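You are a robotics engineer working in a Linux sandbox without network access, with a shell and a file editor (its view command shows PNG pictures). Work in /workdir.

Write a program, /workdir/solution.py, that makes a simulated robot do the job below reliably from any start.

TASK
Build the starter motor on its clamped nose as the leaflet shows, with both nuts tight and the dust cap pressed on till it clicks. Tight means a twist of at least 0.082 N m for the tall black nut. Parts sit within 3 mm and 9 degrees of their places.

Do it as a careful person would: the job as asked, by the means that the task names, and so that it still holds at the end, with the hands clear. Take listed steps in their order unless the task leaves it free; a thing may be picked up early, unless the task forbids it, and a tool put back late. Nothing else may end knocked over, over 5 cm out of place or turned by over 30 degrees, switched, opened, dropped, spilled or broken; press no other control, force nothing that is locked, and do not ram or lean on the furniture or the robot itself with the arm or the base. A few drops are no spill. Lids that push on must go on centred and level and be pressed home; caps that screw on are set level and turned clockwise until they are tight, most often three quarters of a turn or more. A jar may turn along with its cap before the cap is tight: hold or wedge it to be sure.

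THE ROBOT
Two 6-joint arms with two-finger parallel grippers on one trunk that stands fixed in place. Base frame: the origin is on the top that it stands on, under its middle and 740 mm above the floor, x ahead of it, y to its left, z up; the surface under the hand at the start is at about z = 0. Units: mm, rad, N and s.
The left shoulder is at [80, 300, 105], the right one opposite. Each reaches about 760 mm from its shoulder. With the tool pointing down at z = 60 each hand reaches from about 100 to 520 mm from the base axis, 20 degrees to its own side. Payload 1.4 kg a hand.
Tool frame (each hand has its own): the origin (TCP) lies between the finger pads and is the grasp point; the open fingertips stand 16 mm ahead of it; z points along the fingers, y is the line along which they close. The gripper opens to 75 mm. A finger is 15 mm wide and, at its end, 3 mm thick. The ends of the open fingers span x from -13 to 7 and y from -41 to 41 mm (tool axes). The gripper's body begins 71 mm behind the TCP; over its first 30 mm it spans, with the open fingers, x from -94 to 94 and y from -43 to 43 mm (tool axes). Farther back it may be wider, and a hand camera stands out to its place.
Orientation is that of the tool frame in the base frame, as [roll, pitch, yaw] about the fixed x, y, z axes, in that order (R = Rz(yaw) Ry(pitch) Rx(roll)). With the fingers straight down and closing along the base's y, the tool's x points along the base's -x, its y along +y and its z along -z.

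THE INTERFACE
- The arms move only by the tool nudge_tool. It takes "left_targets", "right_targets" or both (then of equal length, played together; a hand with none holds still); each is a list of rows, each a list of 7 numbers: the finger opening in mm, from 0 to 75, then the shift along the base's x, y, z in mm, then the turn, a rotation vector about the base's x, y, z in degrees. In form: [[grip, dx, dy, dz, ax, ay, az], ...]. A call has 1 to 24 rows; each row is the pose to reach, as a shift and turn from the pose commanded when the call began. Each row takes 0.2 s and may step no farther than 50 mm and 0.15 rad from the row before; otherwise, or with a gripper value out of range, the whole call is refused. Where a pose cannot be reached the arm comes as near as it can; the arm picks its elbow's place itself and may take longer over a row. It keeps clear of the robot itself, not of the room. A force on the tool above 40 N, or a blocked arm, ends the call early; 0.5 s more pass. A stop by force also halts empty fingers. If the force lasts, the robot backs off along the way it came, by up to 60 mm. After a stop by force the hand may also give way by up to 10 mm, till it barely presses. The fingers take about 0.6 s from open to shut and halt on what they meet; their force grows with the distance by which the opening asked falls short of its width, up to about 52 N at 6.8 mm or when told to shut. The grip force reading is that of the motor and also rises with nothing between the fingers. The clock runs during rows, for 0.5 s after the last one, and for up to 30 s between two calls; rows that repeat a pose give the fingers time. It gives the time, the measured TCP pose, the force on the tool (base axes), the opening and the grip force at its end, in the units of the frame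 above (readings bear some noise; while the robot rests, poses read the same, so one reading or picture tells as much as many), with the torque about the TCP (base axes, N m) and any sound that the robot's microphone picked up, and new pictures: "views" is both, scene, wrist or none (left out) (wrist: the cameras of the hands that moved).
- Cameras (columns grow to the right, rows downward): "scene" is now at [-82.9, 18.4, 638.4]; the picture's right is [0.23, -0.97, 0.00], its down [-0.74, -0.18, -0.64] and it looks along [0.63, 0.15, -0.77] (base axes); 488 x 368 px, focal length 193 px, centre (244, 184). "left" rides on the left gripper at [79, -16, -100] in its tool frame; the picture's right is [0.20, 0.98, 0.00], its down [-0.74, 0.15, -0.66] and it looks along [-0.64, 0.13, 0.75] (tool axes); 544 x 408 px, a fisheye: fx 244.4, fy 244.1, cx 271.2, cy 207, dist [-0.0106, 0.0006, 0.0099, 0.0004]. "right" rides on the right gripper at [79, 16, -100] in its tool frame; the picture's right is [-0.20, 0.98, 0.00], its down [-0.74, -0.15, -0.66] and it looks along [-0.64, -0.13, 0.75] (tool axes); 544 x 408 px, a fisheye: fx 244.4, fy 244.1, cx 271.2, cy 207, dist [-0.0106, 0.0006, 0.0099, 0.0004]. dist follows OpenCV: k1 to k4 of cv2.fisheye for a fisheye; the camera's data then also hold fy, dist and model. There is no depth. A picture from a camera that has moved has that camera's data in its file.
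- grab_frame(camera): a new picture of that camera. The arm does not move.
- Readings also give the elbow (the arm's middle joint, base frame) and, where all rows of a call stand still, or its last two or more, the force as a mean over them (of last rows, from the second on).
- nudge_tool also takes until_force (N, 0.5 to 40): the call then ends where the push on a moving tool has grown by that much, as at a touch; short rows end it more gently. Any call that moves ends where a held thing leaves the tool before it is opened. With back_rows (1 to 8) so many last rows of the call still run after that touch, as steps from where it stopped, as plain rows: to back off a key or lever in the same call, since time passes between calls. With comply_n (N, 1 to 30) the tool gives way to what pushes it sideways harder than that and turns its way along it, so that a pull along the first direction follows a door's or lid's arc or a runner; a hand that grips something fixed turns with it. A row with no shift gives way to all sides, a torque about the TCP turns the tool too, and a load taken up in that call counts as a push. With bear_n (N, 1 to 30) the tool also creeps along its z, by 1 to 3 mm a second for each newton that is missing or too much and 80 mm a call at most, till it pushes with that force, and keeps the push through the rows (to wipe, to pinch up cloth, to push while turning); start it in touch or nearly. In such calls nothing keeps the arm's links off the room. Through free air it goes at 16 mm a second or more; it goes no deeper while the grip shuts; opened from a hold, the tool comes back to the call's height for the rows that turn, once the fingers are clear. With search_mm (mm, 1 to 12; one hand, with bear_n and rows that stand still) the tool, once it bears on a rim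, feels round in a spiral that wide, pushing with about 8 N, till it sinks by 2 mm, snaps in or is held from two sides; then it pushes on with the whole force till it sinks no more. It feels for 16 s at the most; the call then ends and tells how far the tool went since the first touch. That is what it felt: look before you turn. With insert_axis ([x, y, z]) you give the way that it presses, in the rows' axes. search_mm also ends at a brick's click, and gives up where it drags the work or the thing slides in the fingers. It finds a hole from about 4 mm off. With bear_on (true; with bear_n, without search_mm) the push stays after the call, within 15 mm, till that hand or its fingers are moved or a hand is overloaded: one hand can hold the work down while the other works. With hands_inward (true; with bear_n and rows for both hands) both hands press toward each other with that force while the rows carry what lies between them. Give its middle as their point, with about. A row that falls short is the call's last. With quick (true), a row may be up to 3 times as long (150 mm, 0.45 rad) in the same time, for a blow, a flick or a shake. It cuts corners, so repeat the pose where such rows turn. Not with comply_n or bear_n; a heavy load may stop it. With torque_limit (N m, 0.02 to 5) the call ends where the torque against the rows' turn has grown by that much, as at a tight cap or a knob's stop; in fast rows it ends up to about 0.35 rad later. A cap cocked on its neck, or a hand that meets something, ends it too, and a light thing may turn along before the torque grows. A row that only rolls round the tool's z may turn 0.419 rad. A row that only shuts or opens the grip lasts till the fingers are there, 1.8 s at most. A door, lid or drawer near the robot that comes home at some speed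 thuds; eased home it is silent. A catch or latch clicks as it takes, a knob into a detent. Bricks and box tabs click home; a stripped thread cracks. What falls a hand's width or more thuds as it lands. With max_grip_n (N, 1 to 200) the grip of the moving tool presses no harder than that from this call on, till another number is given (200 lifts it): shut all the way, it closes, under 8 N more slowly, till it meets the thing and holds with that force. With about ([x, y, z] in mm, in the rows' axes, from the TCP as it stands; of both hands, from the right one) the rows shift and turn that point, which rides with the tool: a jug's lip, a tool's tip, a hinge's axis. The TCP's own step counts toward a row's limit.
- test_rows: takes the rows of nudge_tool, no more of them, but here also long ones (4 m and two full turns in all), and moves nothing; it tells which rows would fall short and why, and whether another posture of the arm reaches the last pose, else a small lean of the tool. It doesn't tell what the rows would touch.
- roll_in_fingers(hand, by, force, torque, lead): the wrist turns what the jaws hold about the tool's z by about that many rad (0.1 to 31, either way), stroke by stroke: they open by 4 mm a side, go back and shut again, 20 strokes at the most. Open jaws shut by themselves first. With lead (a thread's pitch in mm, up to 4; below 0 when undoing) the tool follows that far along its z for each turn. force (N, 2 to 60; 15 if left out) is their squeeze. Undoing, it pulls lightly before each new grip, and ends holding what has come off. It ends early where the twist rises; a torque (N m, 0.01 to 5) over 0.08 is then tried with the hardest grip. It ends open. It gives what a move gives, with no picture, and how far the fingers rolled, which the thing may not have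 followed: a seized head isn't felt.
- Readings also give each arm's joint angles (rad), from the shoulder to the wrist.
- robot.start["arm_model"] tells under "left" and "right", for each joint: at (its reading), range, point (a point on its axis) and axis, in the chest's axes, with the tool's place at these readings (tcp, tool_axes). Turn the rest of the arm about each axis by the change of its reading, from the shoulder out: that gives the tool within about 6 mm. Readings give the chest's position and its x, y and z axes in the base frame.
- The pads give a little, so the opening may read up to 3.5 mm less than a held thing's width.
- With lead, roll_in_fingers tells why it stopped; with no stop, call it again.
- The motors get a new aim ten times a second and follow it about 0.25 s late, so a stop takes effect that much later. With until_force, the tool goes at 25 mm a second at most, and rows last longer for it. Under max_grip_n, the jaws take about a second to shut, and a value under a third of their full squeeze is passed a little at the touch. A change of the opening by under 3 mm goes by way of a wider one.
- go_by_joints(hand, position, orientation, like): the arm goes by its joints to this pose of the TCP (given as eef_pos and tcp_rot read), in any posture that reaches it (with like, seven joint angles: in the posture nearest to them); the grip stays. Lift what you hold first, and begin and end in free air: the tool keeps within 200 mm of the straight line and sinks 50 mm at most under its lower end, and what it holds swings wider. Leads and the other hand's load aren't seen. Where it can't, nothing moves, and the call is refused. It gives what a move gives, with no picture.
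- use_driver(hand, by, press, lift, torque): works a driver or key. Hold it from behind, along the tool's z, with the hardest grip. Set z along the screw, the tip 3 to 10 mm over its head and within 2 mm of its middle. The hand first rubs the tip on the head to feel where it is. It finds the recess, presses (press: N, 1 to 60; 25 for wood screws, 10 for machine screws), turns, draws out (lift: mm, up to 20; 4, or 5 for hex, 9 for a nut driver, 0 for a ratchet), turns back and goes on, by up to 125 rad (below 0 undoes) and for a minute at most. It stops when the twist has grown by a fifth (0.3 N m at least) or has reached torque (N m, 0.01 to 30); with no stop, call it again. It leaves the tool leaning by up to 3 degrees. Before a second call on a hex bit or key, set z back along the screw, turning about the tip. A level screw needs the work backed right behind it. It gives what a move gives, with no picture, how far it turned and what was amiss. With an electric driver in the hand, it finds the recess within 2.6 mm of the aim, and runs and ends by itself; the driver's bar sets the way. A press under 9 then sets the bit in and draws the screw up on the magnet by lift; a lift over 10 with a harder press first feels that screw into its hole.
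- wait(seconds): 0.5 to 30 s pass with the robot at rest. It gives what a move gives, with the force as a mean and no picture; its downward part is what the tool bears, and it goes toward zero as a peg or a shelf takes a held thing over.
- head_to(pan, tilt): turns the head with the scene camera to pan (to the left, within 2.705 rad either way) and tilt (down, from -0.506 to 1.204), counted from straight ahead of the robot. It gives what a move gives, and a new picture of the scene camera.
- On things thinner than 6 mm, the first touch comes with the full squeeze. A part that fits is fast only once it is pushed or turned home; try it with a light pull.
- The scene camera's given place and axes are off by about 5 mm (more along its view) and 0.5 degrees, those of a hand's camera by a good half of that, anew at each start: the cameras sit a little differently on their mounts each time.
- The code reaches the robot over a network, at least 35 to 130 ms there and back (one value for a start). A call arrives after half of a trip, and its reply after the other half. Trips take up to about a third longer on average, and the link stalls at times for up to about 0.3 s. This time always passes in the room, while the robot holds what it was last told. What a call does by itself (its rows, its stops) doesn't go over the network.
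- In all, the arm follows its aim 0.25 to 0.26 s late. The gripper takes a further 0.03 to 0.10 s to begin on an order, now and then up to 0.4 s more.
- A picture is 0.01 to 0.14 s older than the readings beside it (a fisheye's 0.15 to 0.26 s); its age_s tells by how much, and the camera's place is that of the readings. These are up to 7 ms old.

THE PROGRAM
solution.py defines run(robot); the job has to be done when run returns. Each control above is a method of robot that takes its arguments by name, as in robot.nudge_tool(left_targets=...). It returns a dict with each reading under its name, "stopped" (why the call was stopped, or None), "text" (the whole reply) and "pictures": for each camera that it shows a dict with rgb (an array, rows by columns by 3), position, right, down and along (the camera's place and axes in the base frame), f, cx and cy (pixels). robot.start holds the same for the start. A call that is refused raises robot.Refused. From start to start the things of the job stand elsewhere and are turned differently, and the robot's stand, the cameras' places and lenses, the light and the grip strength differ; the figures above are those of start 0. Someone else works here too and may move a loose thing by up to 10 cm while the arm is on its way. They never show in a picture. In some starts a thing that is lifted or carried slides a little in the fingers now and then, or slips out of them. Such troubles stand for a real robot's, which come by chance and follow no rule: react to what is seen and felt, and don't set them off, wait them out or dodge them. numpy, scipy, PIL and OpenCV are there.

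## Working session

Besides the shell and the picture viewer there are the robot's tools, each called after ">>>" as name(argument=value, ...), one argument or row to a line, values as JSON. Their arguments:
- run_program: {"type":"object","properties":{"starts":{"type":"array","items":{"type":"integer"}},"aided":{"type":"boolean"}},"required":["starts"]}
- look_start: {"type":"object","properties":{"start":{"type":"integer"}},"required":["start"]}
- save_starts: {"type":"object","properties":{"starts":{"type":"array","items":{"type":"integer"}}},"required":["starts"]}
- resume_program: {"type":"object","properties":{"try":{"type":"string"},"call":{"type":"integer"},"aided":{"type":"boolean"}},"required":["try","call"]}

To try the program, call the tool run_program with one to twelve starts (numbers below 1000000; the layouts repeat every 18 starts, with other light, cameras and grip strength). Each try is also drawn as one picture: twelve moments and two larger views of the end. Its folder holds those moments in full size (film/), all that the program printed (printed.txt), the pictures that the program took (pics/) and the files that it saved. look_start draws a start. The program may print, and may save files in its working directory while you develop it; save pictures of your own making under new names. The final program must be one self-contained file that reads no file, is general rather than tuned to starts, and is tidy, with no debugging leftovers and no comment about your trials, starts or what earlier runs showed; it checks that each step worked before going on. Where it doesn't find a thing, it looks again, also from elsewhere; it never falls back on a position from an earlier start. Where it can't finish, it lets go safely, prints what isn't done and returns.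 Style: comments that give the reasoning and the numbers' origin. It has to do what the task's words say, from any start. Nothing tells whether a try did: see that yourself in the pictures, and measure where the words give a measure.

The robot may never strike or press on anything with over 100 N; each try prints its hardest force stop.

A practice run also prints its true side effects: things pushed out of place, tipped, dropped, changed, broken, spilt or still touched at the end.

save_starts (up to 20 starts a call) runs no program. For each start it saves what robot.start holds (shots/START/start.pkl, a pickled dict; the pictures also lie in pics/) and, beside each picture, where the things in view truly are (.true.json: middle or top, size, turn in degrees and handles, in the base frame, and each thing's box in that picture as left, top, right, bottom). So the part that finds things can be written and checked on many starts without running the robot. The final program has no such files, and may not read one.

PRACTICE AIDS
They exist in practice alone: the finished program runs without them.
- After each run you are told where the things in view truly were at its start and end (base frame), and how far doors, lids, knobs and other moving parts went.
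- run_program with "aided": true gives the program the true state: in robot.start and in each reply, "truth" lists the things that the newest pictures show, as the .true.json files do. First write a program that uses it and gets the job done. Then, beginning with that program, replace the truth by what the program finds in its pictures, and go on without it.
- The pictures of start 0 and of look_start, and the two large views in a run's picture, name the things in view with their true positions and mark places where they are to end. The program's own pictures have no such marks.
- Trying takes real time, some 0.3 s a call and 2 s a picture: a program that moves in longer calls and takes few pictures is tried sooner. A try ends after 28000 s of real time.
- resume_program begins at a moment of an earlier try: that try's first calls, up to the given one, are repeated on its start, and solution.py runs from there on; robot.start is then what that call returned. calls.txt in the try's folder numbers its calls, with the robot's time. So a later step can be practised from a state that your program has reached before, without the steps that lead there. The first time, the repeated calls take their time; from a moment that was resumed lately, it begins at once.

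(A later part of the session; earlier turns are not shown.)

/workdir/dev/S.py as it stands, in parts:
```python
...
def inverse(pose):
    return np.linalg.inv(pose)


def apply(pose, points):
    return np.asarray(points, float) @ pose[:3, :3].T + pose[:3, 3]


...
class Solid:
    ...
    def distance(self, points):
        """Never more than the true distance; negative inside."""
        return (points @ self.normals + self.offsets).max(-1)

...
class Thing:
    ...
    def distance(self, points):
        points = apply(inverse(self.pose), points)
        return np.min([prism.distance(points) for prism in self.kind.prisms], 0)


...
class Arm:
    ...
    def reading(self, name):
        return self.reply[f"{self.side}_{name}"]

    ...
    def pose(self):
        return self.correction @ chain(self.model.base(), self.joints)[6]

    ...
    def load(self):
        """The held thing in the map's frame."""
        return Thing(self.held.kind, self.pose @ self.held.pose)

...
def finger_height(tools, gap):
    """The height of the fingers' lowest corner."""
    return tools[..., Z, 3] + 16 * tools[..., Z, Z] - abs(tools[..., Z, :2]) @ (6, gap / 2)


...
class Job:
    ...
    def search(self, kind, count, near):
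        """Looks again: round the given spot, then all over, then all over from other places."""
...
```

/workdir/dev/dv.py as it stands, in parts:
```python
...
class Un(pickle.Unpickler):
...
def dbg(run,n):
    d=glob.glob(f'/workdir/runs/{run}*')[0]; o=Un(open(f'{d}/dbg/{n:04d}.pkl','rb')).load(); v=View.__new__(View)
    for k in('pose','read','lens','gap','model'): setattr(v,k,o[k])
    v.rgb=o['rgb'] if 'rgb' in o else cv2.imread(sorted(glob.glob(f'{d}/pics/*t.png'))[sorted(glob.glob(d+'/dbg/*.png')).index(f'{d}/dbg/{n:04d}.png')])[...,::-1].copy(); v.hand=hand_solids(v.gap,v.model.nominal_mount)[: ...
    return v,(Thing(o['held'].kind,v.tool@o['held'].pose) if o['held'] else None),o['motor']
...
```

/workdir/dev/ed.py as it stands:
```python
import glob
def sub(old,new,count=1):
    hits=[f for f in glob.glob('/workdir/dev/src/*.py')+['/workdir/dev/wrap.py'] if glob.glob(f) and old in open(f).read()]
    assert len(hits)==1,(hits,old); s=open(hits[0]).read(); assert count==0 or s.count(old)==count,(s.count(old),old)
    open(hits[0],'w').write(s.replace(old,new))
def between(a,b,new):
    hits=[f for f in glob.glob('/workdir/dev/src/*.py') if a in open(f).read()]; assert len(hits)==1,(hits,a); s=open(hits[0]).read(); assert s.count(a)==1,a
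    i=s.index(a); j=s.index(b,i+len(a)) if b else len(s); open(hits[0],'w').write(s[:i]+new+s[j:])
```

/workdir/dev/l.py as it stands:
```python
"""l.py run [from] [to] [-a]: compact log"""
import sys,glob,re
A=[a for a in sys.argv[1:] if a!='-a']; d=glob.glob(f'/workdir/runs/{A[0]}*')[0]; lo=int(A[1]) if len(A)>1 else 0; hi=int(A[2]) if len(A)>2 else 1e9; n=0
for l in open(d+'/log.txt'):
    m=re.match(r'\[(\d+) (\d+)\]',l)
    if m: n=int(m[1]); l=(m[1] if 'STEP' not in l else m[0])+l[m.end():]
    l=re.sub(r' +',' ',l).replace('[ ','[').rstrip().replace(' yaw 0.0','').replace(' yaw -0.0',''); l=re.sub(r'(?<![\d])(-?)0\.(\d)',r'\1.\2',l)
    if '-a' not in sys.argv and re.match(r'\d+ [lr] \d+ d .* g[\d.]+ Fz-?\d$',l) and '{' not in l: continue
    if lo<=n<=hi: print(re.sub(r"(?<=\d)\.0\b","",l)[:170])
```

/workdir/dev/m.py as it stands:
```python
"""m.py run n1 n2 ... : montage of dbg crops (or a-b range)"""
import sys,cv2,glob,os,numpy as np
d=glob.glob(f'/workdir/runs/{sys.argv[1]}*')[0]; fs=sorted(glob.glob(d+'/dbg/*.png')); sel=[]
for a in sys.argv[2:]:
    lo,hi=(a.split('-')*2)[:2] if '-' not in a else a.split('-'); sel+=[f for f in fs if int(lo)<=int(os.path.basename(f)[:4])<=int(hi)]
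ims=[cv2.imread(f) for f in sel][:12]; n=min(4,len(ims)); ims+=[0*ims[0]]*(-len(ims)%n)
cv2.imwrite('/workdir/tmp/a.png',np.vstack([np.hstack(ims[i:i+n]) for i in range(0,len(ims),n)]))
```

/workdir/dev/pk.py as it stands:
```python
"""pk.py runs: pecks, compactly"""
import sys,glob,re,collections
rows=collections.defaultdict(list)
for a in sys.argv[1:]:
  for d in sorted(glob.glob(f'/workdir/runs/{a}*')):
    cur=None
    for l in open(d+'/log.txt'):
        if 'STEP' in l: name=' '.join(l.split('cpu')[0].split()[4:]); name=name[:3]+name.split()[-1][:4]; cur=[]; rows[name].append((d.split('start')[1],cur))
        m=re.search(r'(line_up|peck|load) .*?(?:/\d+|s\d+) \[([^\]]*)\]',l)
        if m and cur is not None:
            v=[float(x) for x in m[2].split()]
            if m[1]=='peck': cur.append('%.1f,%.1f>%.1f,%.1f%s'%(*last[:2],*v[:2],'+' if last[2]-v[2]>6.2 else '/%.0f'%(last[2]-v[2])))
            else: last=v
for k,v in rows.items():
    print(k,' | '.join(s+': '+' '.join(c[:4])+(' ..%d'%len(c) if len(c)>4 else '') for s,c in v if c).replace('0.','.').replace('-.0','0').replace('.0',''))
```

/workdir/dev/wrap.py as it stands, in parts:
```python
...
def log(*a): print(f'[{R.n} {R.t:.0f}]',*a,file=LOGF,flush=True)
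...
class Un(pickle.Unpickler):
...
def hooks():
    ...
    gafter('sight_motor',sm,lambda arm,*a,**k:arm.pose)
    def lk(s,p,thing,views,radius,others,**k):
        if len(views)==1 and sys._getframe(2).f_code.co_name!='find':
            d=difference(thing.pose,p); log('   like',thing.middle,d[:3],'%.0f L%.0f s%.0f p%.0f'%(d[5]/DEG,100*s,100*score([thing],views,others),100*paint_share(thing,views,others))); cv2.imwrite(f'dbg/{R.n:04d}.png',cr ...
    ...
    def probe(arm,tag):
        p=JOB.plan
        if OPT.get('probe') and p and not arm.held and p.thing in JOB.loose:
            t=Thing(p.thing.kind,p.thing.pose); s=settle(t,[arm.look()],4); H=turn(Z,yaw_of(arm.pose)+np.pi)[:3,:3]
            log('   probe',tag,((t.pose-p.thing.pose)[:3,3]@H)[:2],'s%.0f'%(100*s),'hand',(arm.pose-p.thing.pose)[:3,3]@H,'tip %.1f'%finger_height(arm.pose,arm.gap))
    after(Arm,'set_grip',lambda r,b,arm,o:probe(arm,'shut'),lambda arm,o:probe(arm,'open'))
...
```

>>> run_program(
  starts=[19,26,27,38],
)

```text
start 19: the program ran to its end; ended at 340 s after 410 calls; force stops 0; side effects: none; picture: runs/032_start19/film.png
truly, at the start (base frame, mm): large black bearing middle [125.0, -66.0, 5.0], turned -37.0 degrees; green starter gasket middle [171.0, 252.0, 12.0], turned -88.0 degrees; starter armature middle [347.0, 213.0, 54.0], turned 93.0 degrees; black magnet can middle [416.0, 293.0, 25.0], turned -90.0 degrees; brown brush plate middle [159.0, 124.0, 5.0], turned 100.0 degrees; carbon brush middle [364.0, 123.0, 8.0], turned 154.0 degrees; carbon brush middle [366.0, -242.0, 8.0], turned -29.0 degrees; red thrust washer middle [274.0, -111.0, 15.0], turned -104.0 degrees; alloy end cover middle [372.0, -124.0, 14.0], turned -67.0 degrees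; small blue bearing middle [366.0, -284.0, 5.0], turned 37.0 degrees; steel stud washer middle [263.0, -153.0, 15.0], turned -104.0 degrees; steel stud washer middle [253.0, -196.0, 15.0], turned -104.0 degrees; tall black nut middle [337.0, 33.0, 6.0], turned 157.0 degrees; tall black nut middle [528.0, -243.0, 6.0], turned 148.0 degrees; orange dust cap middle [94.0, -141.0, 7.0], turned 137.0 degrees; five-pole core middle [335.0, -426.0, 6.0], turned -76.0 degrees
truly, at the end (base frame, mm): large black bearing middle [351.0, 35.0, 5.0], turned 110.0 degrees; green starter gasket middle [171.0, 252.0, 12.0], turned -88.0 degrees; starter armature middle [347.0, 213.0, 54.0], turned 93.0 degrees; black magnet can middle [416.0, 293.0, 25.0], turned -90.0 degrees; brown brush plate middle [159.0, 124.0, 5.0], turned 100.0 degrees; carbon brush middle [364.0, 123.0, 8.0], turned 154.0 degrees; carbon brush middle [136.0, -21.0, 8.0], turned -38.0 degrees; carbon brush middle [366.0, -242.0, 8.0], turned -29.0 degrees; red thrust washer middle [274.0, -111.0, 15.0], turned -104.0 degrees; alloy end cover middle [372.0, -124.0, 14.0], turned -67.0 degrees; small blue bearing middle [366.0, -284.0, 5.0], turned 37.0 degrees; steel stud washer middle [263.0, -153.0, 15.0], turned -104.0 degrees; tall black nut middle [328.0, 39.0, 6.0], turned 157.0 degrees; tall black nut middle [528.0, -243.0, 6.0], turned 148.0 degrees; orange dust cap middle [94.0, -141.0, 7.0], turned 137.0 degrees; copper lighting coil middle [223.0, -395.0, 15.0], turned 177.0 degrees
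Trying again: the large black bearing won't go in
Trying again: the large black bearing won't go in
Trying again: the right arm was stopped: stopped in row 1 (right hand): the held thing left the tool; the commanded pose is now the measured one
Trying again: the left arm finds no way
Trying again: the left arm finds no way
Trying again: the left arm finds no way
Trying again: the left arm finds no way
Trying again: the left arm finds no way
Trying again: the left arm finds no way
Stopped: the left arm finds no way. Not done: large black bearing, green starter gasket, starter armature, black magnet can, brown brush plate, carbon brush, carbon brush, carbon brush, carbon brush, red thrust washer, alloy end cover, small blue bearing, steel stud washer, steel stud washer, tall black nut, tall black nut, orange dust cap

start 26: the program ran to its end; ended at 349 s after 365 calls; force stops 16, the hardest at 64 N; side effects: none; picture: runs/032_start26/film.png
truly, at the start (base frame, mm): large black bearing middle [200.0, 485.0, 5.0], turned -14.0 degrees; green starter gasket middle [268.0, 558.0, 12.0], turned -90.0 degrees; starter armature middle [431.0, 170.0, 54.0], turned -50.0 degrees; black magnet can middle [108.0, 535.0, 25.0], turned 50.0 degrees; brown brush plate middle [198.0, 383.0, 5.0], turned -41.0 degrees; carbon brush middle [499.0, 41.0, 8.0], turned 136.0 degrees; carbon brush middle [464.0, 309.0, 8.0], turned 2.0 degrees; carbon brush middle [274.0, 383.0, 8.0], turned 159.0 degrees; red thrust washer middle [352.0, 127.0, 15.0], turned -94.0 degrees; alloy end cover middle [125.0, 163.0, 14.0], turned 65.0 degrees; small blue bearing middle [420.0, 89.0, 5.0], turned 54.0 degrees; steel stud washer middle [350.0, 83.0, 15.0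], turned -94.0 degrees; steel stud washer middle [347.0, 39.0, 15.0], turned -94.0 degrees; tall black nut middle [285.0, 480.0, 6.0], turned 51.0 degrees; tall black nut middle [452.0, 21.0, 6.0], turned 138.0 degrees; orange dust cap middle [322.0, 193.0, 7.0], turned 112.0 degrees
truly, at the end (base frame, mm): large black bearing middle [348.0, 330.0, 53.0], turned -61.0 degrees; green starter gasket middle [348.0, 330.0, 51.0], turned -90.0 degrees; starter armature middle [348.0, 330.0, 86.0], turned -51.0 degrees; black magnet can middle [108.0, 535.0, 25.0], turned 50.0 degrees; brown brush plate middle [198.0, 383.0, 5.0], turned -41.0 degrees; carbon brush middle [499.0, 41.0, 8.0], turned 136.0 degrees; carbon brush middle [464.0, 309.0, 8.0], turned 2.0 degrees; carbon brush middle [274.0, 383.0, 8.0], turned 159.0 degrees; red thrust washer middle [352.0, 127.0, 15.0], turned -94.0 degrees; alloy end cover middle [125.0, 163.0, 14.0], turned 65.0 degrees; small blue bearing middle [420.0, 89.0, 5.0], turned 54.0 degrees; steel stud washer middle [350.0, 83.0, 15.0], turned -94.0 degrees; steel stud washer middle [347.0, 39.0, 15.0], turned -94.0 degrees; tall black nut middle [285.0, 480.0, 6.0], turned 51.0 degrees; tall black nut middle [452.0, 21.0, 6.0], turned 138.0 degrees; orange dust cap middle [322.0, 193.0, 7.0], turned 112.0 degrees
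fter the stop); the commanded pose is now the measured one
Trying again: the left arm was stopped: stopped in row 2 (left hand): the force on the tool passed its limit at 64 N (the readings are from after the stop); the commanded pose is now the measured one
Trying again: the left arm was stopped: stopped in row 3 (left hand): the force on the tool passed its limit at 57 N (the readings are from after the stop); the commanded pose is now the measured one
Trying again: the left arm was stopped: stopped in row 2 (left hand): the force on the tool passed its limit at 44 N (the readings are from after the stop); the commanded pose is now the measured one
Trying again: the left arm was stopped: stopped in row 2 (left hand): the force on the tool passed its limit at 44 N (the readings are from after the stop); the commanded pose is now the measured one
Trying again: the left arm was stopped: stopped in row 2 (left hand): the force on the tool passed its limit at 44 N (the readings are from after the stop); the commanded pose is now the measured one
Trying again: the left arm was stopped: stopped in row 2 (left hand): the force on the tool passed its limit at 45 N (the readings are from after the stop); the commanded pose is now the measured one
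Trying again: the left arm was stopped: stopped in row 2 (left hand): the force on the tool passed its limit at 46 N (the readings are from after the stop); the commanded pose is now the measured one
Trying again: the left arm was stopped: stopped in row 2 (left hand): the force on the tool passed its limit at 45 N (the readings are from after the stop); the commanded pose is now the measured one
Trying again: the left arm was stopped: stopped in row 2 (left hand): the force on the tool passed its limit at 46 N (the readings are from after the stop); the commanded pose is now the measured one
Trying again: the left arm was stopped: stopped in row 2 (left hand): the force on the tool passed its limit at 44 N (the readings are from after the stop); the commanded pose is now the measured one
Stopped: the left arm was stopped: stopped in row 2 (left hand): the force on the tool passed its limit at 44 N (the readings are from after the stop); the commanded pose is now the measured one. Not done: black magnet can, brown brush plate, carbon brush, carbon brush, carbon brush, carbon brush, red thrust washer, alloy end cover, small blue bearing, steel stud washer, steel stud washer, tall black nut, tall black nut, orange dust cap

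start 27: the program ran to its end; ended at 343 s after 385 calls; force stops 1, the hardest at 40 N; side effects: none; picture: runs/032_start27/film.png
truly, at the start (base frame, mm): large black bearing middle [255.0, 177.0, 5.0], turned 150.0 degrees; green starter gasket middle [158.0, 158.0, 12.0], turned -103.0 degrees; starter armature middle [408.0, 39.0, 19.0], turned -49.0 degrees; black magnet can middle [555.0, 316.0, 25.0], turned 161.0 degrees; brown brush plate middle [495.0, -6.0, 5.0], turned -114.0 degrees; carbon brush middle [305.0, -190.0, 8.0], turned 153.0 degrees; carbon brush middle [373.0, -101.0, 8.0], turned 40.0 degrees; carbon brush middle [501.0, -183.0, 8.0], turned -16.0 degrees; carbon brush middle [256.0, -74.0, 8.0], turned 139.0 degrees; red thrust washer middle [412.0, -155.0, 15.0], turned -87.0 degrees; alloy end cover middle [149.0, 24.0, 14.0], turned -128.0 degrees; small blue bearing middle [498.0, -270.0, 5.0], turned 142.0 degrees; steel stud washer middle [414.0, -199.0, 15.0], turned -87.0 degrees; steel stud washer middle [417.0, -243.0, 15.0], turned -87.0 degrees; tall black nut middle [303.0, -116.0, 6.0], turned -72.0 degrees; tall black nut middle [307.0, -255.0, 6.0], turned 69.0 degrees
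truly, at the end (base frame, mm): large black bearing middle [348.0, 30.0, 53.0], turned 75.0 degrees; green starter gasket middle [348.0, 30.0, 51.0], turned -90.0 degrees; starter armature middle [235.0, -2.0, 54.0], turned -4.0 degrees; black magnet can middle [555.0, 316.0, 25.0], turned 161.0 degrees; brown brush plate middle [495.0, -6.0, 5.0], turned -114.0 degrees; carbon brush middle [305.0, -190.0, 8.0], turned 153.0 degrees; carbon brush middle [373.0, -101.0, 8.0], turned 40.0 degrees; carbon brush middle [501.0, -183.0, 8.0], turned -16.0 degrees; carbon brush middle [256.0, -74.0, 8.0], turned 139.0 degrees; red thrust washer middle [412.0, -155.0, 15.0], turned -87.0 degrees; alloy end cover middle [149.0, 24.0, 14.0], turned -128.0 degrees; small blue bearing middle [498.0, -270.0, 5.0], turned 142.0 degrees; steel stud washer middle [414.0, -199.0, 15.0], turned -87.0 degrees; steel stud washer middle [417.0, -243.0, 15.0], turned -87.0 degrees; tall black nut middle [303.0, -116.0, 6.0], turned -72.0 degrees; tall black nut middle [307.0, -255.0, 6.0], turned 69.0 degrees
Trying again: the right arm was stopped: stopped in row 5 (right hand): the force on the tool passed its limit at 40 N (the readings are from after the stop); the commanded pose is now the measured one
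Trying again: the starter armature won't go in
Trying again: the left arm finds no way
Trying again: the left arm finds no way
Trying again: the left arm finds no way
Trying again: the left arm finds no way
Trying again: the left arm finds no way
Trying again: the left arm finds no way
Trying again: the left arm finds no way
Trying again: the left arm finds no way
Stopped: the left arm finds no way. Not done: starter armature, black magnet can, brown brush plate, carbon brush, carbon brush, carbon brush, carbon brush, red thrust washer, alloy end cover, small blue bearing, steel stud washer, steel stud washer, tall black nut, tall black nut, orange dust cap
^^^^^
  File "solution.py", line 1137, in travel
    raise Trouble(f"the {self.side} arm finds no way")
<run_path>.Trouble: the left arm finds no way

start 38: the program ran to its end; ended at 392 s after 389 calls; force stops 10, the hardest at 53 N; side effects: none; picture: runs/032_start38/film.png
truly, at the start (base frame, mm): large black bearing middle [449.0, 161.0, 5.0], turned 49.0 degrees; green starter gasket middle [257.0, 391.0, 12.0], turned -106.0 degrees; starter armature middle [275.0, 264.0, 54.0], turned -108.0 degrees; black magnet can middle [167.0, 180.0, 25.0], turned 177.0 degrees; brown brush plate middle [471.0, 285.0, 5.0], turned 95.0 degrees; carbon brush middle [345.0, -117.0, 8.0], turned -34.0 degrees; carbon brush middle [322.0, 290.0, 8.0], turned -176.0 degrees; carbon brush middle [352.0, 26.0, 8.0], turned 58.0 degrees; alloy end cover middle [240.0, 78.0, 14.0], turned -83.0 degrees; small blue bearing middle [489.0, 45.0, 5.0], turned 124.0 degrees; steel stud washer middle [278.0, -53.0, 15.0], turned -113.0 degrees; tall black nut middle [389.0, -188.0, 6.0], turned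 -75.0 degrees; tall black nut middle [307.0, -226.0, 6.0], turned 122.0 degrees; orange dust cap middle [469.0, -112.0, 7.0], turned 109.0 degrees; armature holder middle [378.0, 285.0, 16.0], turned -90.0 degrees; five-pole core middle [435.0, -326.0, 6.0], turned -76.0 degrees
truly, at the end (base frame, mm): large black bearing middle [348.0, 130.0, 53.0], turned 76.0 degrees; green starter gasket middle [257.0, 391.0, 12.0], turned -106.0 degrees; starter armature middle [275.0, 264.0, 54.0], turned -108.0 degrees; black magnet can middle [167.0, 180.0, 25.0], turned 177.0 degrees; brown brush plate middle [471.0, 285.0, 5.0], turned 95.0 degrees; carbon brush middle [345.0, -117.0, 8.0], turned -34.0 degrees; carbon brush middle [322.0, 290.0, 8.0], turned -176.0 degrees; carbon brush middle [352.0, 26.0, 8.0], turned 58.0 degrees; red thrust washer middle [296.0, -12.0, 15.0], turned -113.0 degrees; alloy end cover middle [240.0, 78.0, 14.0], turned -83.0 degrees; small blue bearing middle [489.0, 45.0, 5.0], turned 124.0 degrees; steel stud washer middle [278.0, -53.0, 15.0], turned -113.0 degrees; tall black nut middle [389.0, -188.0, 6.0], turned -75.0 degrees; tall black nut middle [307.0, -226.0, 6.0], turned 122.0 degrees; orange dust cap middle [469.0, -112.0, 7.0], turned 109.0 degrees; armature holder middle [378.0, 285.0, 16.0], turned -90.0 degrees
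aring won't go in
Trying again: the large black bearing won't go in
Trying again: the left arm was stopped: stopped in row 3 (left hand): the force on the tool passed its limit at 41 N (the readings are from after the stop); the commanded pose is now the measured one
Trying again: the left arm was stopped: stopped in row 2 (left hand): the force on the tool passed its limit at 42 N (the readings are from after the stop); the commanded pose is now the measured one
Trying again: the left arm was stopped: stopped in row 2 (left hand): the force on the tool passed its limit at 44 N (the readings are from after the stop); the commanded pose is now the measured one
Trying again: the left arm was stopped: stopped in row 2 (left hand): the force on the tool passed its limit at 45 N (the readings are from after the stop); the commanded pose is now the measured one
Trying again: the left arm was stopped: stopped in row 2 (left hand): the force on the tool passed its limit at 52 N (the readings are from after the stop); the commanded pose is now the measured one
Trying again: the left arm was stopped: stopped in row 2 (left hand): the force on the tool passed its limit at 45 N (the readings are from after the stop); the commanded pose is now the measured one
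Trying again: the left arm was stopped: stopped in row 2 (left hand): the force on the tool passed its limit at 53 N (the readings are from after the stop); the commanded pose is now the measured one
Trying again: the left arm was stopped: stopped in row 2 (left hand): the force on the tool passed its limit at 43 N (the readings are from after the stop); the commanded pose is now the measured one
Trying again: the left arm was stopped: stopped in row 2 (left hand): the force on the tool passed its limit at 45 N (the readings are from after the stop); the commanded pose is now the measured one
Stopped: the left arm was stopped: stopped in row 2 (left hand): the force on the tool passed its limit at 45 N (the readings are from after the stop); the commanded pose is now the measured one. Not done: green starter gasket, starter armature, black magnet can, brown brush plate, carbon brush, carbon brush, carbon brush, carbon brush, red thrust washer, alloy end cover, small blue bearing, steel stud washer, steel stud washer, tall black nut, tall black nut, orange dust cap
 row 3 (left hand): the force on the tool passed its limit at 44 N (the readings are from after the stop); the commanded pose is now the measured one
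```

```bash
cd /workdir/dev && export OMP_NUM_THREADS=1 && python pk.py 032; python l.py 032_start38 0 125 | cut -c1-120; rm -f ../tmp/a.png; python m.py 032_start38 80-118
```

```text
larbear 19: .1,.7>1.3,-1/3 -1.3,.9>-1.2,.9/6 -1.3,-.5>-1.4,.1/6 .1,-.3>.7,-.2/4 ..9 | 19: -.8,>.7,1.1/3 -1.7,-1>-.6,-.2+ -3.3,-.5>-3.1,-.6/2 -.9,-.8>-.8,-.4/3 ..9 | 26: -.7,0>-.1,-.1/5 ,.1>1.5,.6/1 -3.3,-.6>-1.1,-.2/5 0,-.4>4.1,-.3/2 ..9 | 26: -1,>-.8,-.3/5 1.1,-.1>6.1,-.2/0 -3.3,.7>-1.6,.4+ | 27: -.8,.4>-2.1,.2/6 2,.4>3.6,1.1/1 -3.4,.6>-1.4,-.2+ | 38: ,-.6>5.4,-1.4/2 -2.1,.2>-.8,-.5+ -1,1.2>5.2,-.9/1 -1.1,1.6>-.1,-.3+ ..9 | 38: .4,-.2>2.3,.5/0 -2.4,.8>-2.4,.1/3 -.9,.3>-1.1,-.5/5 .6,-1>1.2,.2/1 ..9 | 38: -.4,-.1>2.1,-1/1 -1.7,.6>-.6,-.2+
gregask 26: .5,.5>-.3,.1+ | 27: -.2,-.1>-.3,+
staarma 26: -.4,-.9>-.6,-.4+ | 27: .9,-.2>-3,.8/5 2.2,-.3>.8,.1/4 -.3,-1.3>-2.8,/4 2.9,-.5>.4,.8/3 ..9
blacan 
[84 85] STEP 0 large black bearing cpu 32
88 plan 0 left cost 1.3 lean 36
91 Traceback (most recent call last):
 File "solution.py", line 1995, in g
 try: fn(r,b,*a,**k)
 ~~^^^^^^^^^^^^
TypeError: hooks.<locals>.lk() takes 6 positional arguments but 7 were given

96 load [1.4 -.3 .1] [.1 .1 .0] s44
99 line_up m1.3/51 [-.4 -.6 20]
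101 line_up m1.3/47 [-1.8 .0 9.4]
103 line_up m.8/47 [-1.1 .4 9.4]
105 line_up m.3/47 [.0 -.6 9.5]
106 l 4 d [-.1 .2 -8.4] 0 g24 Fz12
107 peck m1.3/49 [5.4 -1.4 7.3] rot[-1.3 .3 -.0]
110 line_up m2.2/48 [-.2 2.4 14.4]
112 line_up m.4/46 [-2.1 .2 10.5]
114 peck m1.3/48 [-.8 -.5 3.3]
117 line_up m.9/49 [-.4 .5 16.5]
119 line_up m.6/46 [-1.5 1.7 10.8]
121 line_up m.5/48 [-1.6 1.7 7.7]
123 line_up m.9/47 [-1 1.2 8.4]
124 l 4 d [-.1 -.7 -7.7] 0 g24 Fz10
125 peck m1.4/47 [5.2 -.9 7.1] rot[-1.4 .4 .0]
```

View /workdir/tmp/a.png

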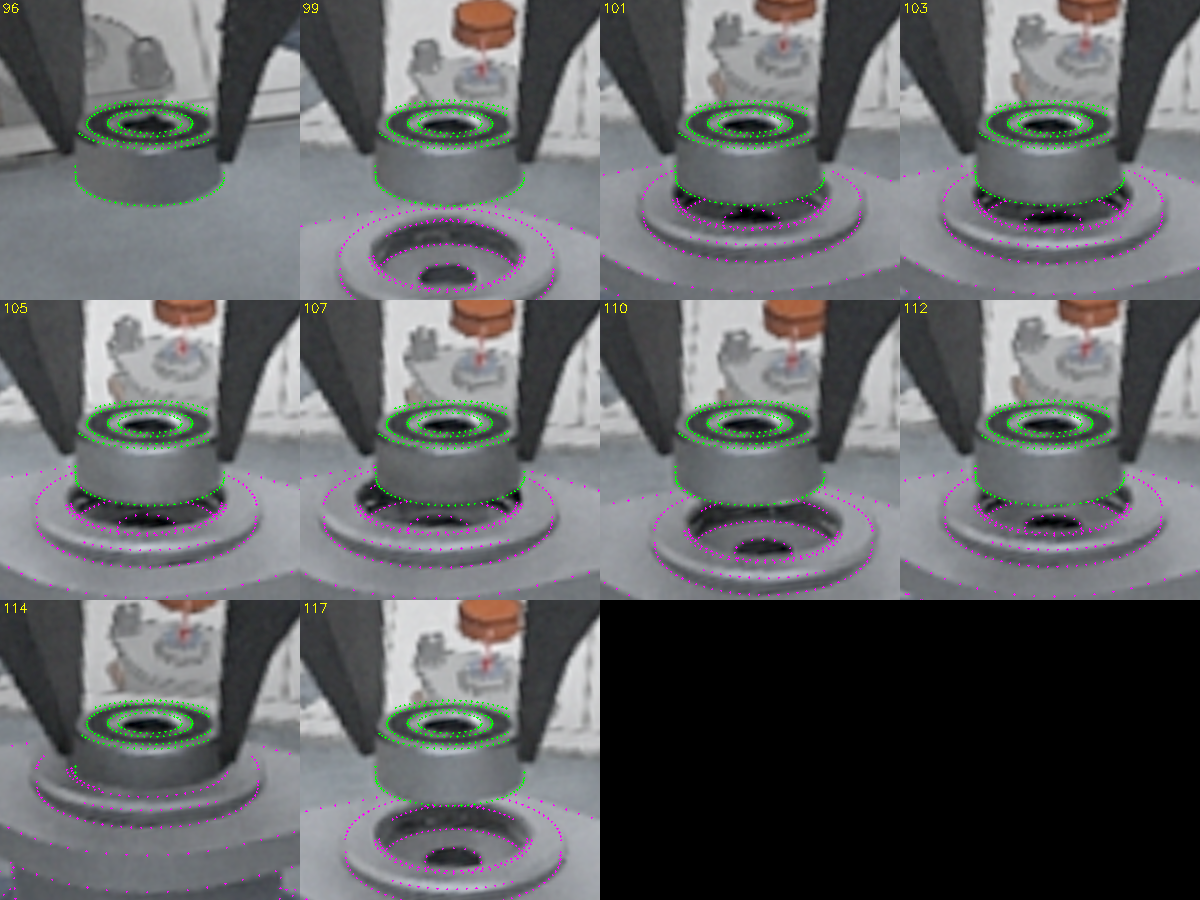

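```bash
cd /workdir/dev && export OMP_NUM_THREADS=1 && python - <<'E'
from ed import *
sub("def lk(s,p,thing,views,radius,others,**k)","def lk(s,p,thing,views,radius,others,*a,**k)")
E
cat > x2.py <<'E'
from dv import *
import re
for run in ('032_start38','032_start19','032_start26','032_start27','031_start21','031_start38','027_start20','027_start21','027_start22'):
    d=glob.glob(f'/workdir/runs/{run}*')[0]; k=0; print(run)
    for l in open(d+'/log.txt'):
        if 'STEP 1 ' in l: break
        if 'Fz' in l: fz=re.search(r'Fz(\S+)',l)[1]
        if 'STEP' in l: k=0
        if ' peck ' in l and k<(4 if run[:3]=='032' else 2):
            k+=1; n=int(l[1:].split()[0]); v,L,motor=dbg(run,n); tops=apply(inverse(v.tool)@motor[0].pose,[[36,0,144],[-36,0,144]]); t=tops[tops[:,2].argmin()]
            print(' ',n,l.split('/')[1][3:].split(']')[0].replace('  ',' ')+']','F',fz,'stud',t,'tip %.1f'%(finger_height(v.tool,v.gap)-53),'d %.1f'%min(s.distance(tops).min() for s in v.hand))
E
python x2.py
```

```text
032_start38
  107 [ 5.4 -1.4 7.3] F 12 stud [-43.9  36.4 -53.3] tip 5.8 d 7.1
  114 [-0.8 -0.5 3.3] F 6 stud [-51.4  36.6 -51.1] tip 2.9 d 8.6
  125 [ 5.2 -0.9 7.1] F 10 stud [-44.8  35.7 -52.7] tip 5.8 d 7.5
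  132 [-0.1 -0.3 3.5] F 7 stud [-50.9  36.2 -51.1] tip 3.3 d 8.9
  217 [2.3 0.5 7.7] F 8 stud [-40.7  36.5 -53.5] tip 7.3 d 6.6
  228 [-2.4 0.1 5.2] F 7 stud [-46.2  36.5 -51.4] tip 5.8 d 8.0
  239 [-1.1 -0.5 5.1] F 7 stud [-45.4  37.2 -52.0] tip 5.8 d 7.1
  250 [1.2 0.2 5.4] F 6 stud [-42.9  36.6 -53.3] tip 6.1 d 7.0
  333 [ 2.1 -1.0 6.9] F 10 stud [-45.7 -34.9 -50.7] tip 6.6 d 7.4
  342 [-0.6 -0.2 2.8] F 3 stud [-50.7 -35.1 -51.1] tip 3.5 d 8.3
032_start19
  106 [ 1.3 -1.0 5.6] F 11 stud [-45.0 -35.3 -54.1] tip 4.2 d 6.5
  113 [-1.2 0.9 5.5] F 12 stud [-47.8 -36.3 -52.2] tip 4.3 d 8.3
  120 [-1.4 0.1 5.3] F 11 stud [-48.6 -35.9 -51.4] tip 4.4 d 8.4
  131 [ 0.7 -0.2 5.0] F 10 stud [-46.8 -35.6 -52.9] tip 4.2 d 7.4
  202 [0.7 1.1 6.5] F 9 stud [-45.6  35.6 -51.3] tip 6.2 d 7.9
  209 [-0.6 -0.2 2.7] F 4 stud [-50.2  35.8 -52.1] tip 3.0 d 8.6
  223 [-3.1 -0.6 6.7] F 10 stud [-49.3  36.7 -47.4] tip 7.2 d 9.3
  232 [-0.8 -0.4 5.9] F 5 stud [-50.1  35.2 -47.2] tip 7.0 d 9.3
032_start26
  103 [-0.1 -0.1 4.0] F 12 stud [-48.1  36.2 -54.0] tip 2.8 d 7.5
  112 [1.5 0.6 6.7] F 15 stud [-44.1  36.3 -53.8] tip 5.0 d 6.9
  121 [-1.1 -0.2 3.3] F 5 stud [-49.9  36.6 -53.0] tip 2.4 d 7.7
  132 [ 4.1 -0.3 7.0] F 14 stud [-42.8  36.7 -54.7] tip 5.2 d 6.3
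  223 [-0.8 -0.3 3.4] F 10 stud [-48.7  36.6 -53.0] tip 3.1 d 7.4
  234 [ 6.1 -0.2 7.4] F 11 stud [-41.6  36.7 -54.2] tip 6.4 d 5.9
  241 [-1.6 0.4 2.5] F 2 stud [-50.6  36.5 -52.0] tip 2.6 d 8.1
032_start27
  105 [-2.1 0.2 3.5] F 3 stud [-50.2 -35.9 -52.1] tip 3.1 d 8.7
  116 [3.6 1.1 7.5] F 10 stud [-44.2 -36.6 -52.5] tip 6.3 d 7.3
  127 [-1.4 -0.2 2.4] F 3 stud [-51.7 -35.4 -52.0] tip 2.3 d 8.4
031_start21
  76 [ 2.2 -2.0 4.8] F 3 stud [-52.9  37.5 -48.7] tip 3.8 d 11.4
  87 [0.7 0.1 4.4] F 5 stud [-52.7  34.8 -49.7] tip 3.2 d 8.5
  172 [ 1.7 -1.6 5.6] F 3 stud [-53.5  37.0 -47.5] tip 4.2 d 11.4
  183 [ 1.6 -0.9 5.5] F 5 stud [-54.1  35.7 -47.2] tip 4.1 d 10.4
  354 [-0.5 0.1 2.2] F 7 stud [-56.3  35.5 -49.0] tip 1.0 d 9.9
  379 [0.3 0.1 4.6] F 5 stud [-54.0  35.1 -47.9] tip 3.5 d 9.6
  492 [-0.4 0.6 5.4] F 10 stud [-52.4  34.2 -48.3] tip 4.4 d 8.3
  503 [1.7 0.6 6.2] F 6 stud [-50.8  34.0 -48.9] tip 5.2 d 7.8
031_start38
  148 [1.0 0.1 4.9] F 8 stud [-53.2  36.9 -50.6] tip 1.9 d 8.6
  157 [ 0.6 -0.0 4.8] F 4 stud [-53.1 -34.6 -51.0] tip 1.8 d 8.0
027_start20
  76 [ 1.9 -0.1 4.7] F 2 stud [-64.1  35.2 -39.6] tip 1.5 d 13.3
  83 [3.8 0.2 3.2] F 5 stud [-63.3  35.6 -42.8] tip -0.1 d 12.8
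027_start21
  79 [ 4.8 -0.4 4.5] F 2 stud [-62.6  35.5 -39.3] tip 3.6 d 13.5
  86 [ 4.4 -0.4 5.2] F 2 stud [-62.1  35.2 -38.8] tip 4.3 d 13.3
027_start22
  75 [ 6.4 -0.0 6.4] F 3 stud [-64.9  34.7 -38.8] tip 1.8 d 13.3
  84 [ 7.0 -3.0 8.6] F 6 stud [-63.9  35.6 -37.8] tip 3.8 d 14.2
```

```bash
cd /workdir/dev && export OMP_NUM_THREADS=1 && python l.py 032_start26 295 335 -a | grep -A14 "STEP 3" | cut -c1-130; echo; python l.py 032_start38 340 372 -a | cut -c1-130 | head -20; echo;  python l.py 032_start27 150 290 -a | grep -A32 "STEP 2" | cut -c1-130 | head -64
```

```text
[327 330] STEP 3 black magnet can cpu 69
329 plan 3 left cost .5 lean 25
331 l 19 d [-234.2 198.4 -50.7] 76 g56.8 Fz-3 stopped in row 3 (left hand): the force on the tool passed its limit at 57 N (the re
331 PRINT Trying again: the left arm was stopped: stopped in row 3 (left hand): the force on the tool passed its limit at 57 N (th
[331 333] STEP 3 black magnet can cpu 70
333 plan 3 left cost .6 lean 32
335 l 25 d [-237.5 196.4 -61] 77 g57.1 Fz-4 stopped in row 2 (left hand): the force on the tool passed its limit at 44 N (the read
335 PRINT Trying again: the left arm was stopped: stopped in row 2 (left hand): the force on the tool passed its limit at 44 N (th
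[335 335] STEP 3 black magnet can cpu 71

340 line_up m.1/47 [-1.7 .6 9.4]
341 l 4 d [.1 -.3 -8.2] 0 g24 Fz3
342 peck m.2/48 [-.6 -.2 2.8]
343 l 3 d [1.1 -.5 -2.8] 0 g24 Fz11
344 sink m1/49 [.3 -.4 2.3]
345 l 4 d [-1.3 1.6 5.2] 1 g24 Fz-1
346 l 4 d [-.0 -.1 -5.2] 0 g24 Fz9
347 sink m.4/49 [.3 -.3 1.7] rot[-1.1 .4 .0]
348 l 2 d [.0 .0 .0] 0 g29.2 Fz10
349 l 4 d [1.3 -.8 19.3] 1 g30 Fz-2
350 l 6 d [.4 .3 33.9] 0 g30 Fz-4
351 g m1.1/54
351 SEAT ok s48
[351 369] STEP 1 green starter gasket cpu 54
353 plan 1 left cost 1 lean 10
355 l 26 d [-79.5 278.9 -69.2] 76 g51.6 Fz-0 stopped in row 3 (left hand): the force on the tool passed its limit at 41 N (the rea
355 PRINT Trying again: the left arm was stopped: stopped in row 3 (left hand): the force on the tool passed its limit at 41 N (th
[355 372] STEP 1 green starter gasket cpu 55
357 plan 1 left cost 1.1 lean 18
359 l 20 d [-76 275 -71.8] 74 g51.6 Fz-4 stopped in row 2 (left hand): the force on the tool passed its limit at 42 N (the reading

[161 201] STEP 2 starter armature cpu 45
163 r 22 d [-127.3 -381.4 179.8] 109 g60.6 Fz2
165 BARRED left [333.3 28.8 119.7]
167 plan 2 left cost 2.3 lean 57
169 l 17 d [177.3 -284.5 -223.6] 85 g32.1 Fz0
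170 Traceback (most recent call last):
 File "solution.py", line 1995, in g
 try: fn(r,b,*a,**k)
 ~~^^^^^^^^^^^^
TypeError: hooks.<locals>.lk() takes 6 positional arguments but 7 were given

171 l 4 d [-.0 .1 -20.6] 1 g32.1 Fz3
172 l 3 d [.1 .5 -11.1] 0 g32.1 Fz1
173 l 2 d [.0 .0 .0] 0 g18.9 Fz2
174 l 5 d [.0 .6 29.7] 0 g18.9 Fz-5
175 load [3.8 -.2 -15.1] [-.0 9.8 -.0] s41
178 l 30 d [-57.3 -41.4 93.9] 137 g18.9 Fz-0
179 l 3 d [-.3 -.2 2.3] 1 g18.9 Fz-4
180 l 4 d [1.2 1.4 9.6] 7 g18.9 Fz-4
181 line_up m1.1/50 [.9 .5 37.4]
182 l 3 d [.4 -.4 -8.2] 0 g18.9 Fz-1
183 line_up m.8/48 [.9 -.1 32.3]
184 l 3 d [-.4 .4 -1.8] 0 g18.9 Fz-1
185 line_up m.5/50 [1.2 -1.1 30.5]
186 l 3 d [.5 -.4 -1] 0 g18.9 Fz-2
187 line_up m.3/48 [.9 -.2 29]
188 l 4 d [.1 -.1 -8.2] 0 g18.9 Fz1
189 peck m.6/47 [-3 .8 23.9]
190 l 3 d [1.6 -.2 6.6] 1 g18.9 Fz-2
191 l 3 d [-3.3 .7 10] 1 g18.9 Fz-6
192 line_up m1.8/46 [-1.1 -1.2 36.1]
193 l 3 d [-1.6 -1.3 -7.5] 0 g18.9 Fz-1
194 line_up m.3/47 [.8 -1.1 30.3]
--
[277 319] STEP 2 starter armature cpu 57
289 PRINT Trying again: the left arm finds no way
[289 319] STEP 2 starter armature cpu 58
```

View /workdir/runs/032_start26/film.png

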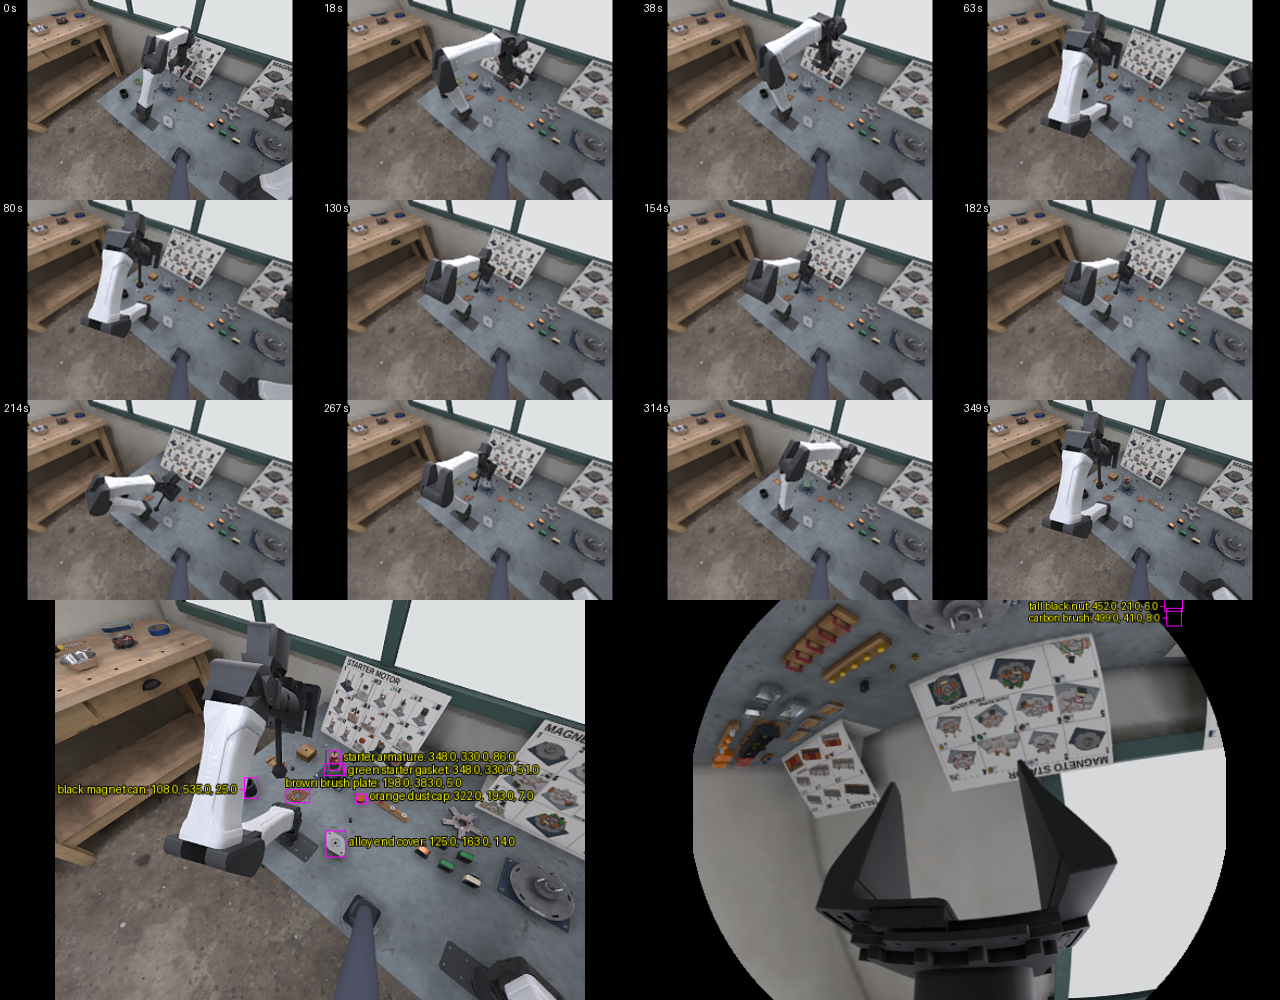

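```bash
cd /workdir/dev && export OMP_NUM_THREADS=1 && sed -n 278,280p ../runs/032_start27/calls.txt | cut -c1-200; python l.py 032_start27 195 277 | cut -c1-100 | grep -v line_up | head -40; python l.py 032_start19 285 330 -a | cut -c1-110 | head -24; cat > x2.py <<'E'
from dv import *
np.set_printoptions(precision=2)
for run in ('032_start27','032_start19'):
    f=sorted(glob.glob(f'/workdir/runs/{run}/state*.pkl'),key=lambda f:int(f.split('state')[1][:-4]))[-1]; n,J=Un(open(f,'rb')).load()
    for a in J.arms: print(run,n,a.side,a.joints,a.reading('joint angles'),a.pose[:3,3].round())
E
python x2.py
```

```text
278 319.5 s test_rows
279 319.7 s test_rows
280 319.9 s test_rows
200 peck m1.2/46 [.8 .1 24.6]
211 peck m.6/45 [-2.8 .0 25]
220 peck m1.2/46 [.4 .8 25.6]
227 peck m.9/40 [-1.3 -.6 25.9]
238 peck m.4/42 [-2.5 -.2 25.1]
249 peck m.7/41 [.4 .9 25.8]
260 peck m.8/38 [-3.4 -.1 27.5] rot[1 -.3 .0]
265 load [2 -1.3 -.3] [-.8 -1.5 .0] s49 [4.5 -1.2 30.3] rot[-1.5 1.1 -.0]
269 peck m.4/34 [-2.4 .7 28.1] rot[1.4 -.4 -.0]
269 PRINT Trying again: the starter armature won't go in
273 load [5.8 -.6 1.3] [-.4 -3.6 .0] s52
[277 319] STEP 2 starter armature cpu 57
285 r 5 d [.0 -.6 31.3] 0 g37.8 Fz-2
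[285 291] STEP 0 large black bearing cpu 43
287 plan 0 right cost 1.8 lean 36
289 r 5 d [2.5 7.9 -.8] 15 g37.8 Fz-1
290 Traceback (most recent call last):
 File "solution.py", line 1995, in g
 try: fn(r,b,*a,**k)
 ~~^^^^^^^^^^^^
TypeError: hooks.<locals>.lk() takes 6 positional arguments but 7 were given

291 r 4 d [-6.1 -4 -21.8] 1 g37.8 Fz2
292 r 3 d [.4 .8 -10.4] 0 g37.8 Fz2
293 r 3 d [.3 .7 .0] 0 g37.8 Fz2
294 r 2 d [.0 .0 .0] 0 g24.6 Fz-0
295 r 5 d [.2 -.1 30.2] 0 g24.6 Fz-3
296 load [.1 .8 -.3] [.0 .5 -.0] s49
298 r 18 d [-81.9 48.5 34.6] 46 g15.8 Fz2 stopped in row 1 (right hand): the held thing left the tool; the com
298 PRINT Trying again: the right arm was stopped: stopped in row 1 (right hand): the held thing left the tool
[298 302] STEP 0 large black bearing cpu 45
300 r 17 d [-92.7 -344.6 240.1] 63 g15.8 Fz-2
302 l 14 d [96.1 -223.1 -76.1] 76 g38.5 Fz-1
305 l 5 d [-24.4 -34.8 17.6] 15 g38.5 Fz-2
318 PRINT Trying again: the left arm finds no way
[318 311] STEP 0 large black bearing cpu 46
032_start27 361 left [-1.54  0.40  1.76  1.25 -0.88  1.25] [1.538, 0.379, 0.0, 1.752, 1.23, 2.429, -1.265] [223.00  -5.00 126.00]
032_start27 361 right [-0.27 -0.75  1.75  1.30  0.02  0.01] [-0.265, -0.747, 0.0, 1.737, 1.283, 1.593, 0.007] [ 214.00 -344.00  288.00]
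032_start19 390 left [-0.65 -0.15  1.60  1.35 -0.04 -1.69] [0.62, -0.157, 0.0, 1.593, 1.36, 1.614, 1.672] [278.00  89.00 233.00]
032_start19 390 right [-0.28 -0.76  1.77  1.28  0.01  0.01] [-0.253, -0.764, 0.0, 1.749, 1.234, 1.607, 0.072] [ 215.00 -349.00  288.00]
```

```bash
cd /workdir/dev && export OMP_NUM_THREADS=1 && rm -f ../tmp/a.png; python m.py 032_start27 175 181 187 189 200 211 220 260;  python l.py 032_start27 189 226 -a | cut -c1-100 | grep -B2 peck
```

```text
189 peck m.6/47 [-3 .8 23.9]
--
198 line_up m.3/47 [2.2 -.3 28.3]
199 l 4 d [.3 -.2 -7.8] 0 g18.9 Fz1
200 peck m1.2/46 [.8 .1 24.6]
--
209 line_up m.4/47 [-.3 -1.3 28.6]
210 l 4 d [-.4 -.5 -7.8] 0 g18.9 Fz2
211 peck m.6/45 [-2.8 .0 25]
--
218 line_up m.6/45 [2.9 -.5 28.9]
219 l 4 d [.4 -.1 -7.9] 0 g18.9 Fz2
220 peck m1.2/46 [.4 .8 25.6]
```

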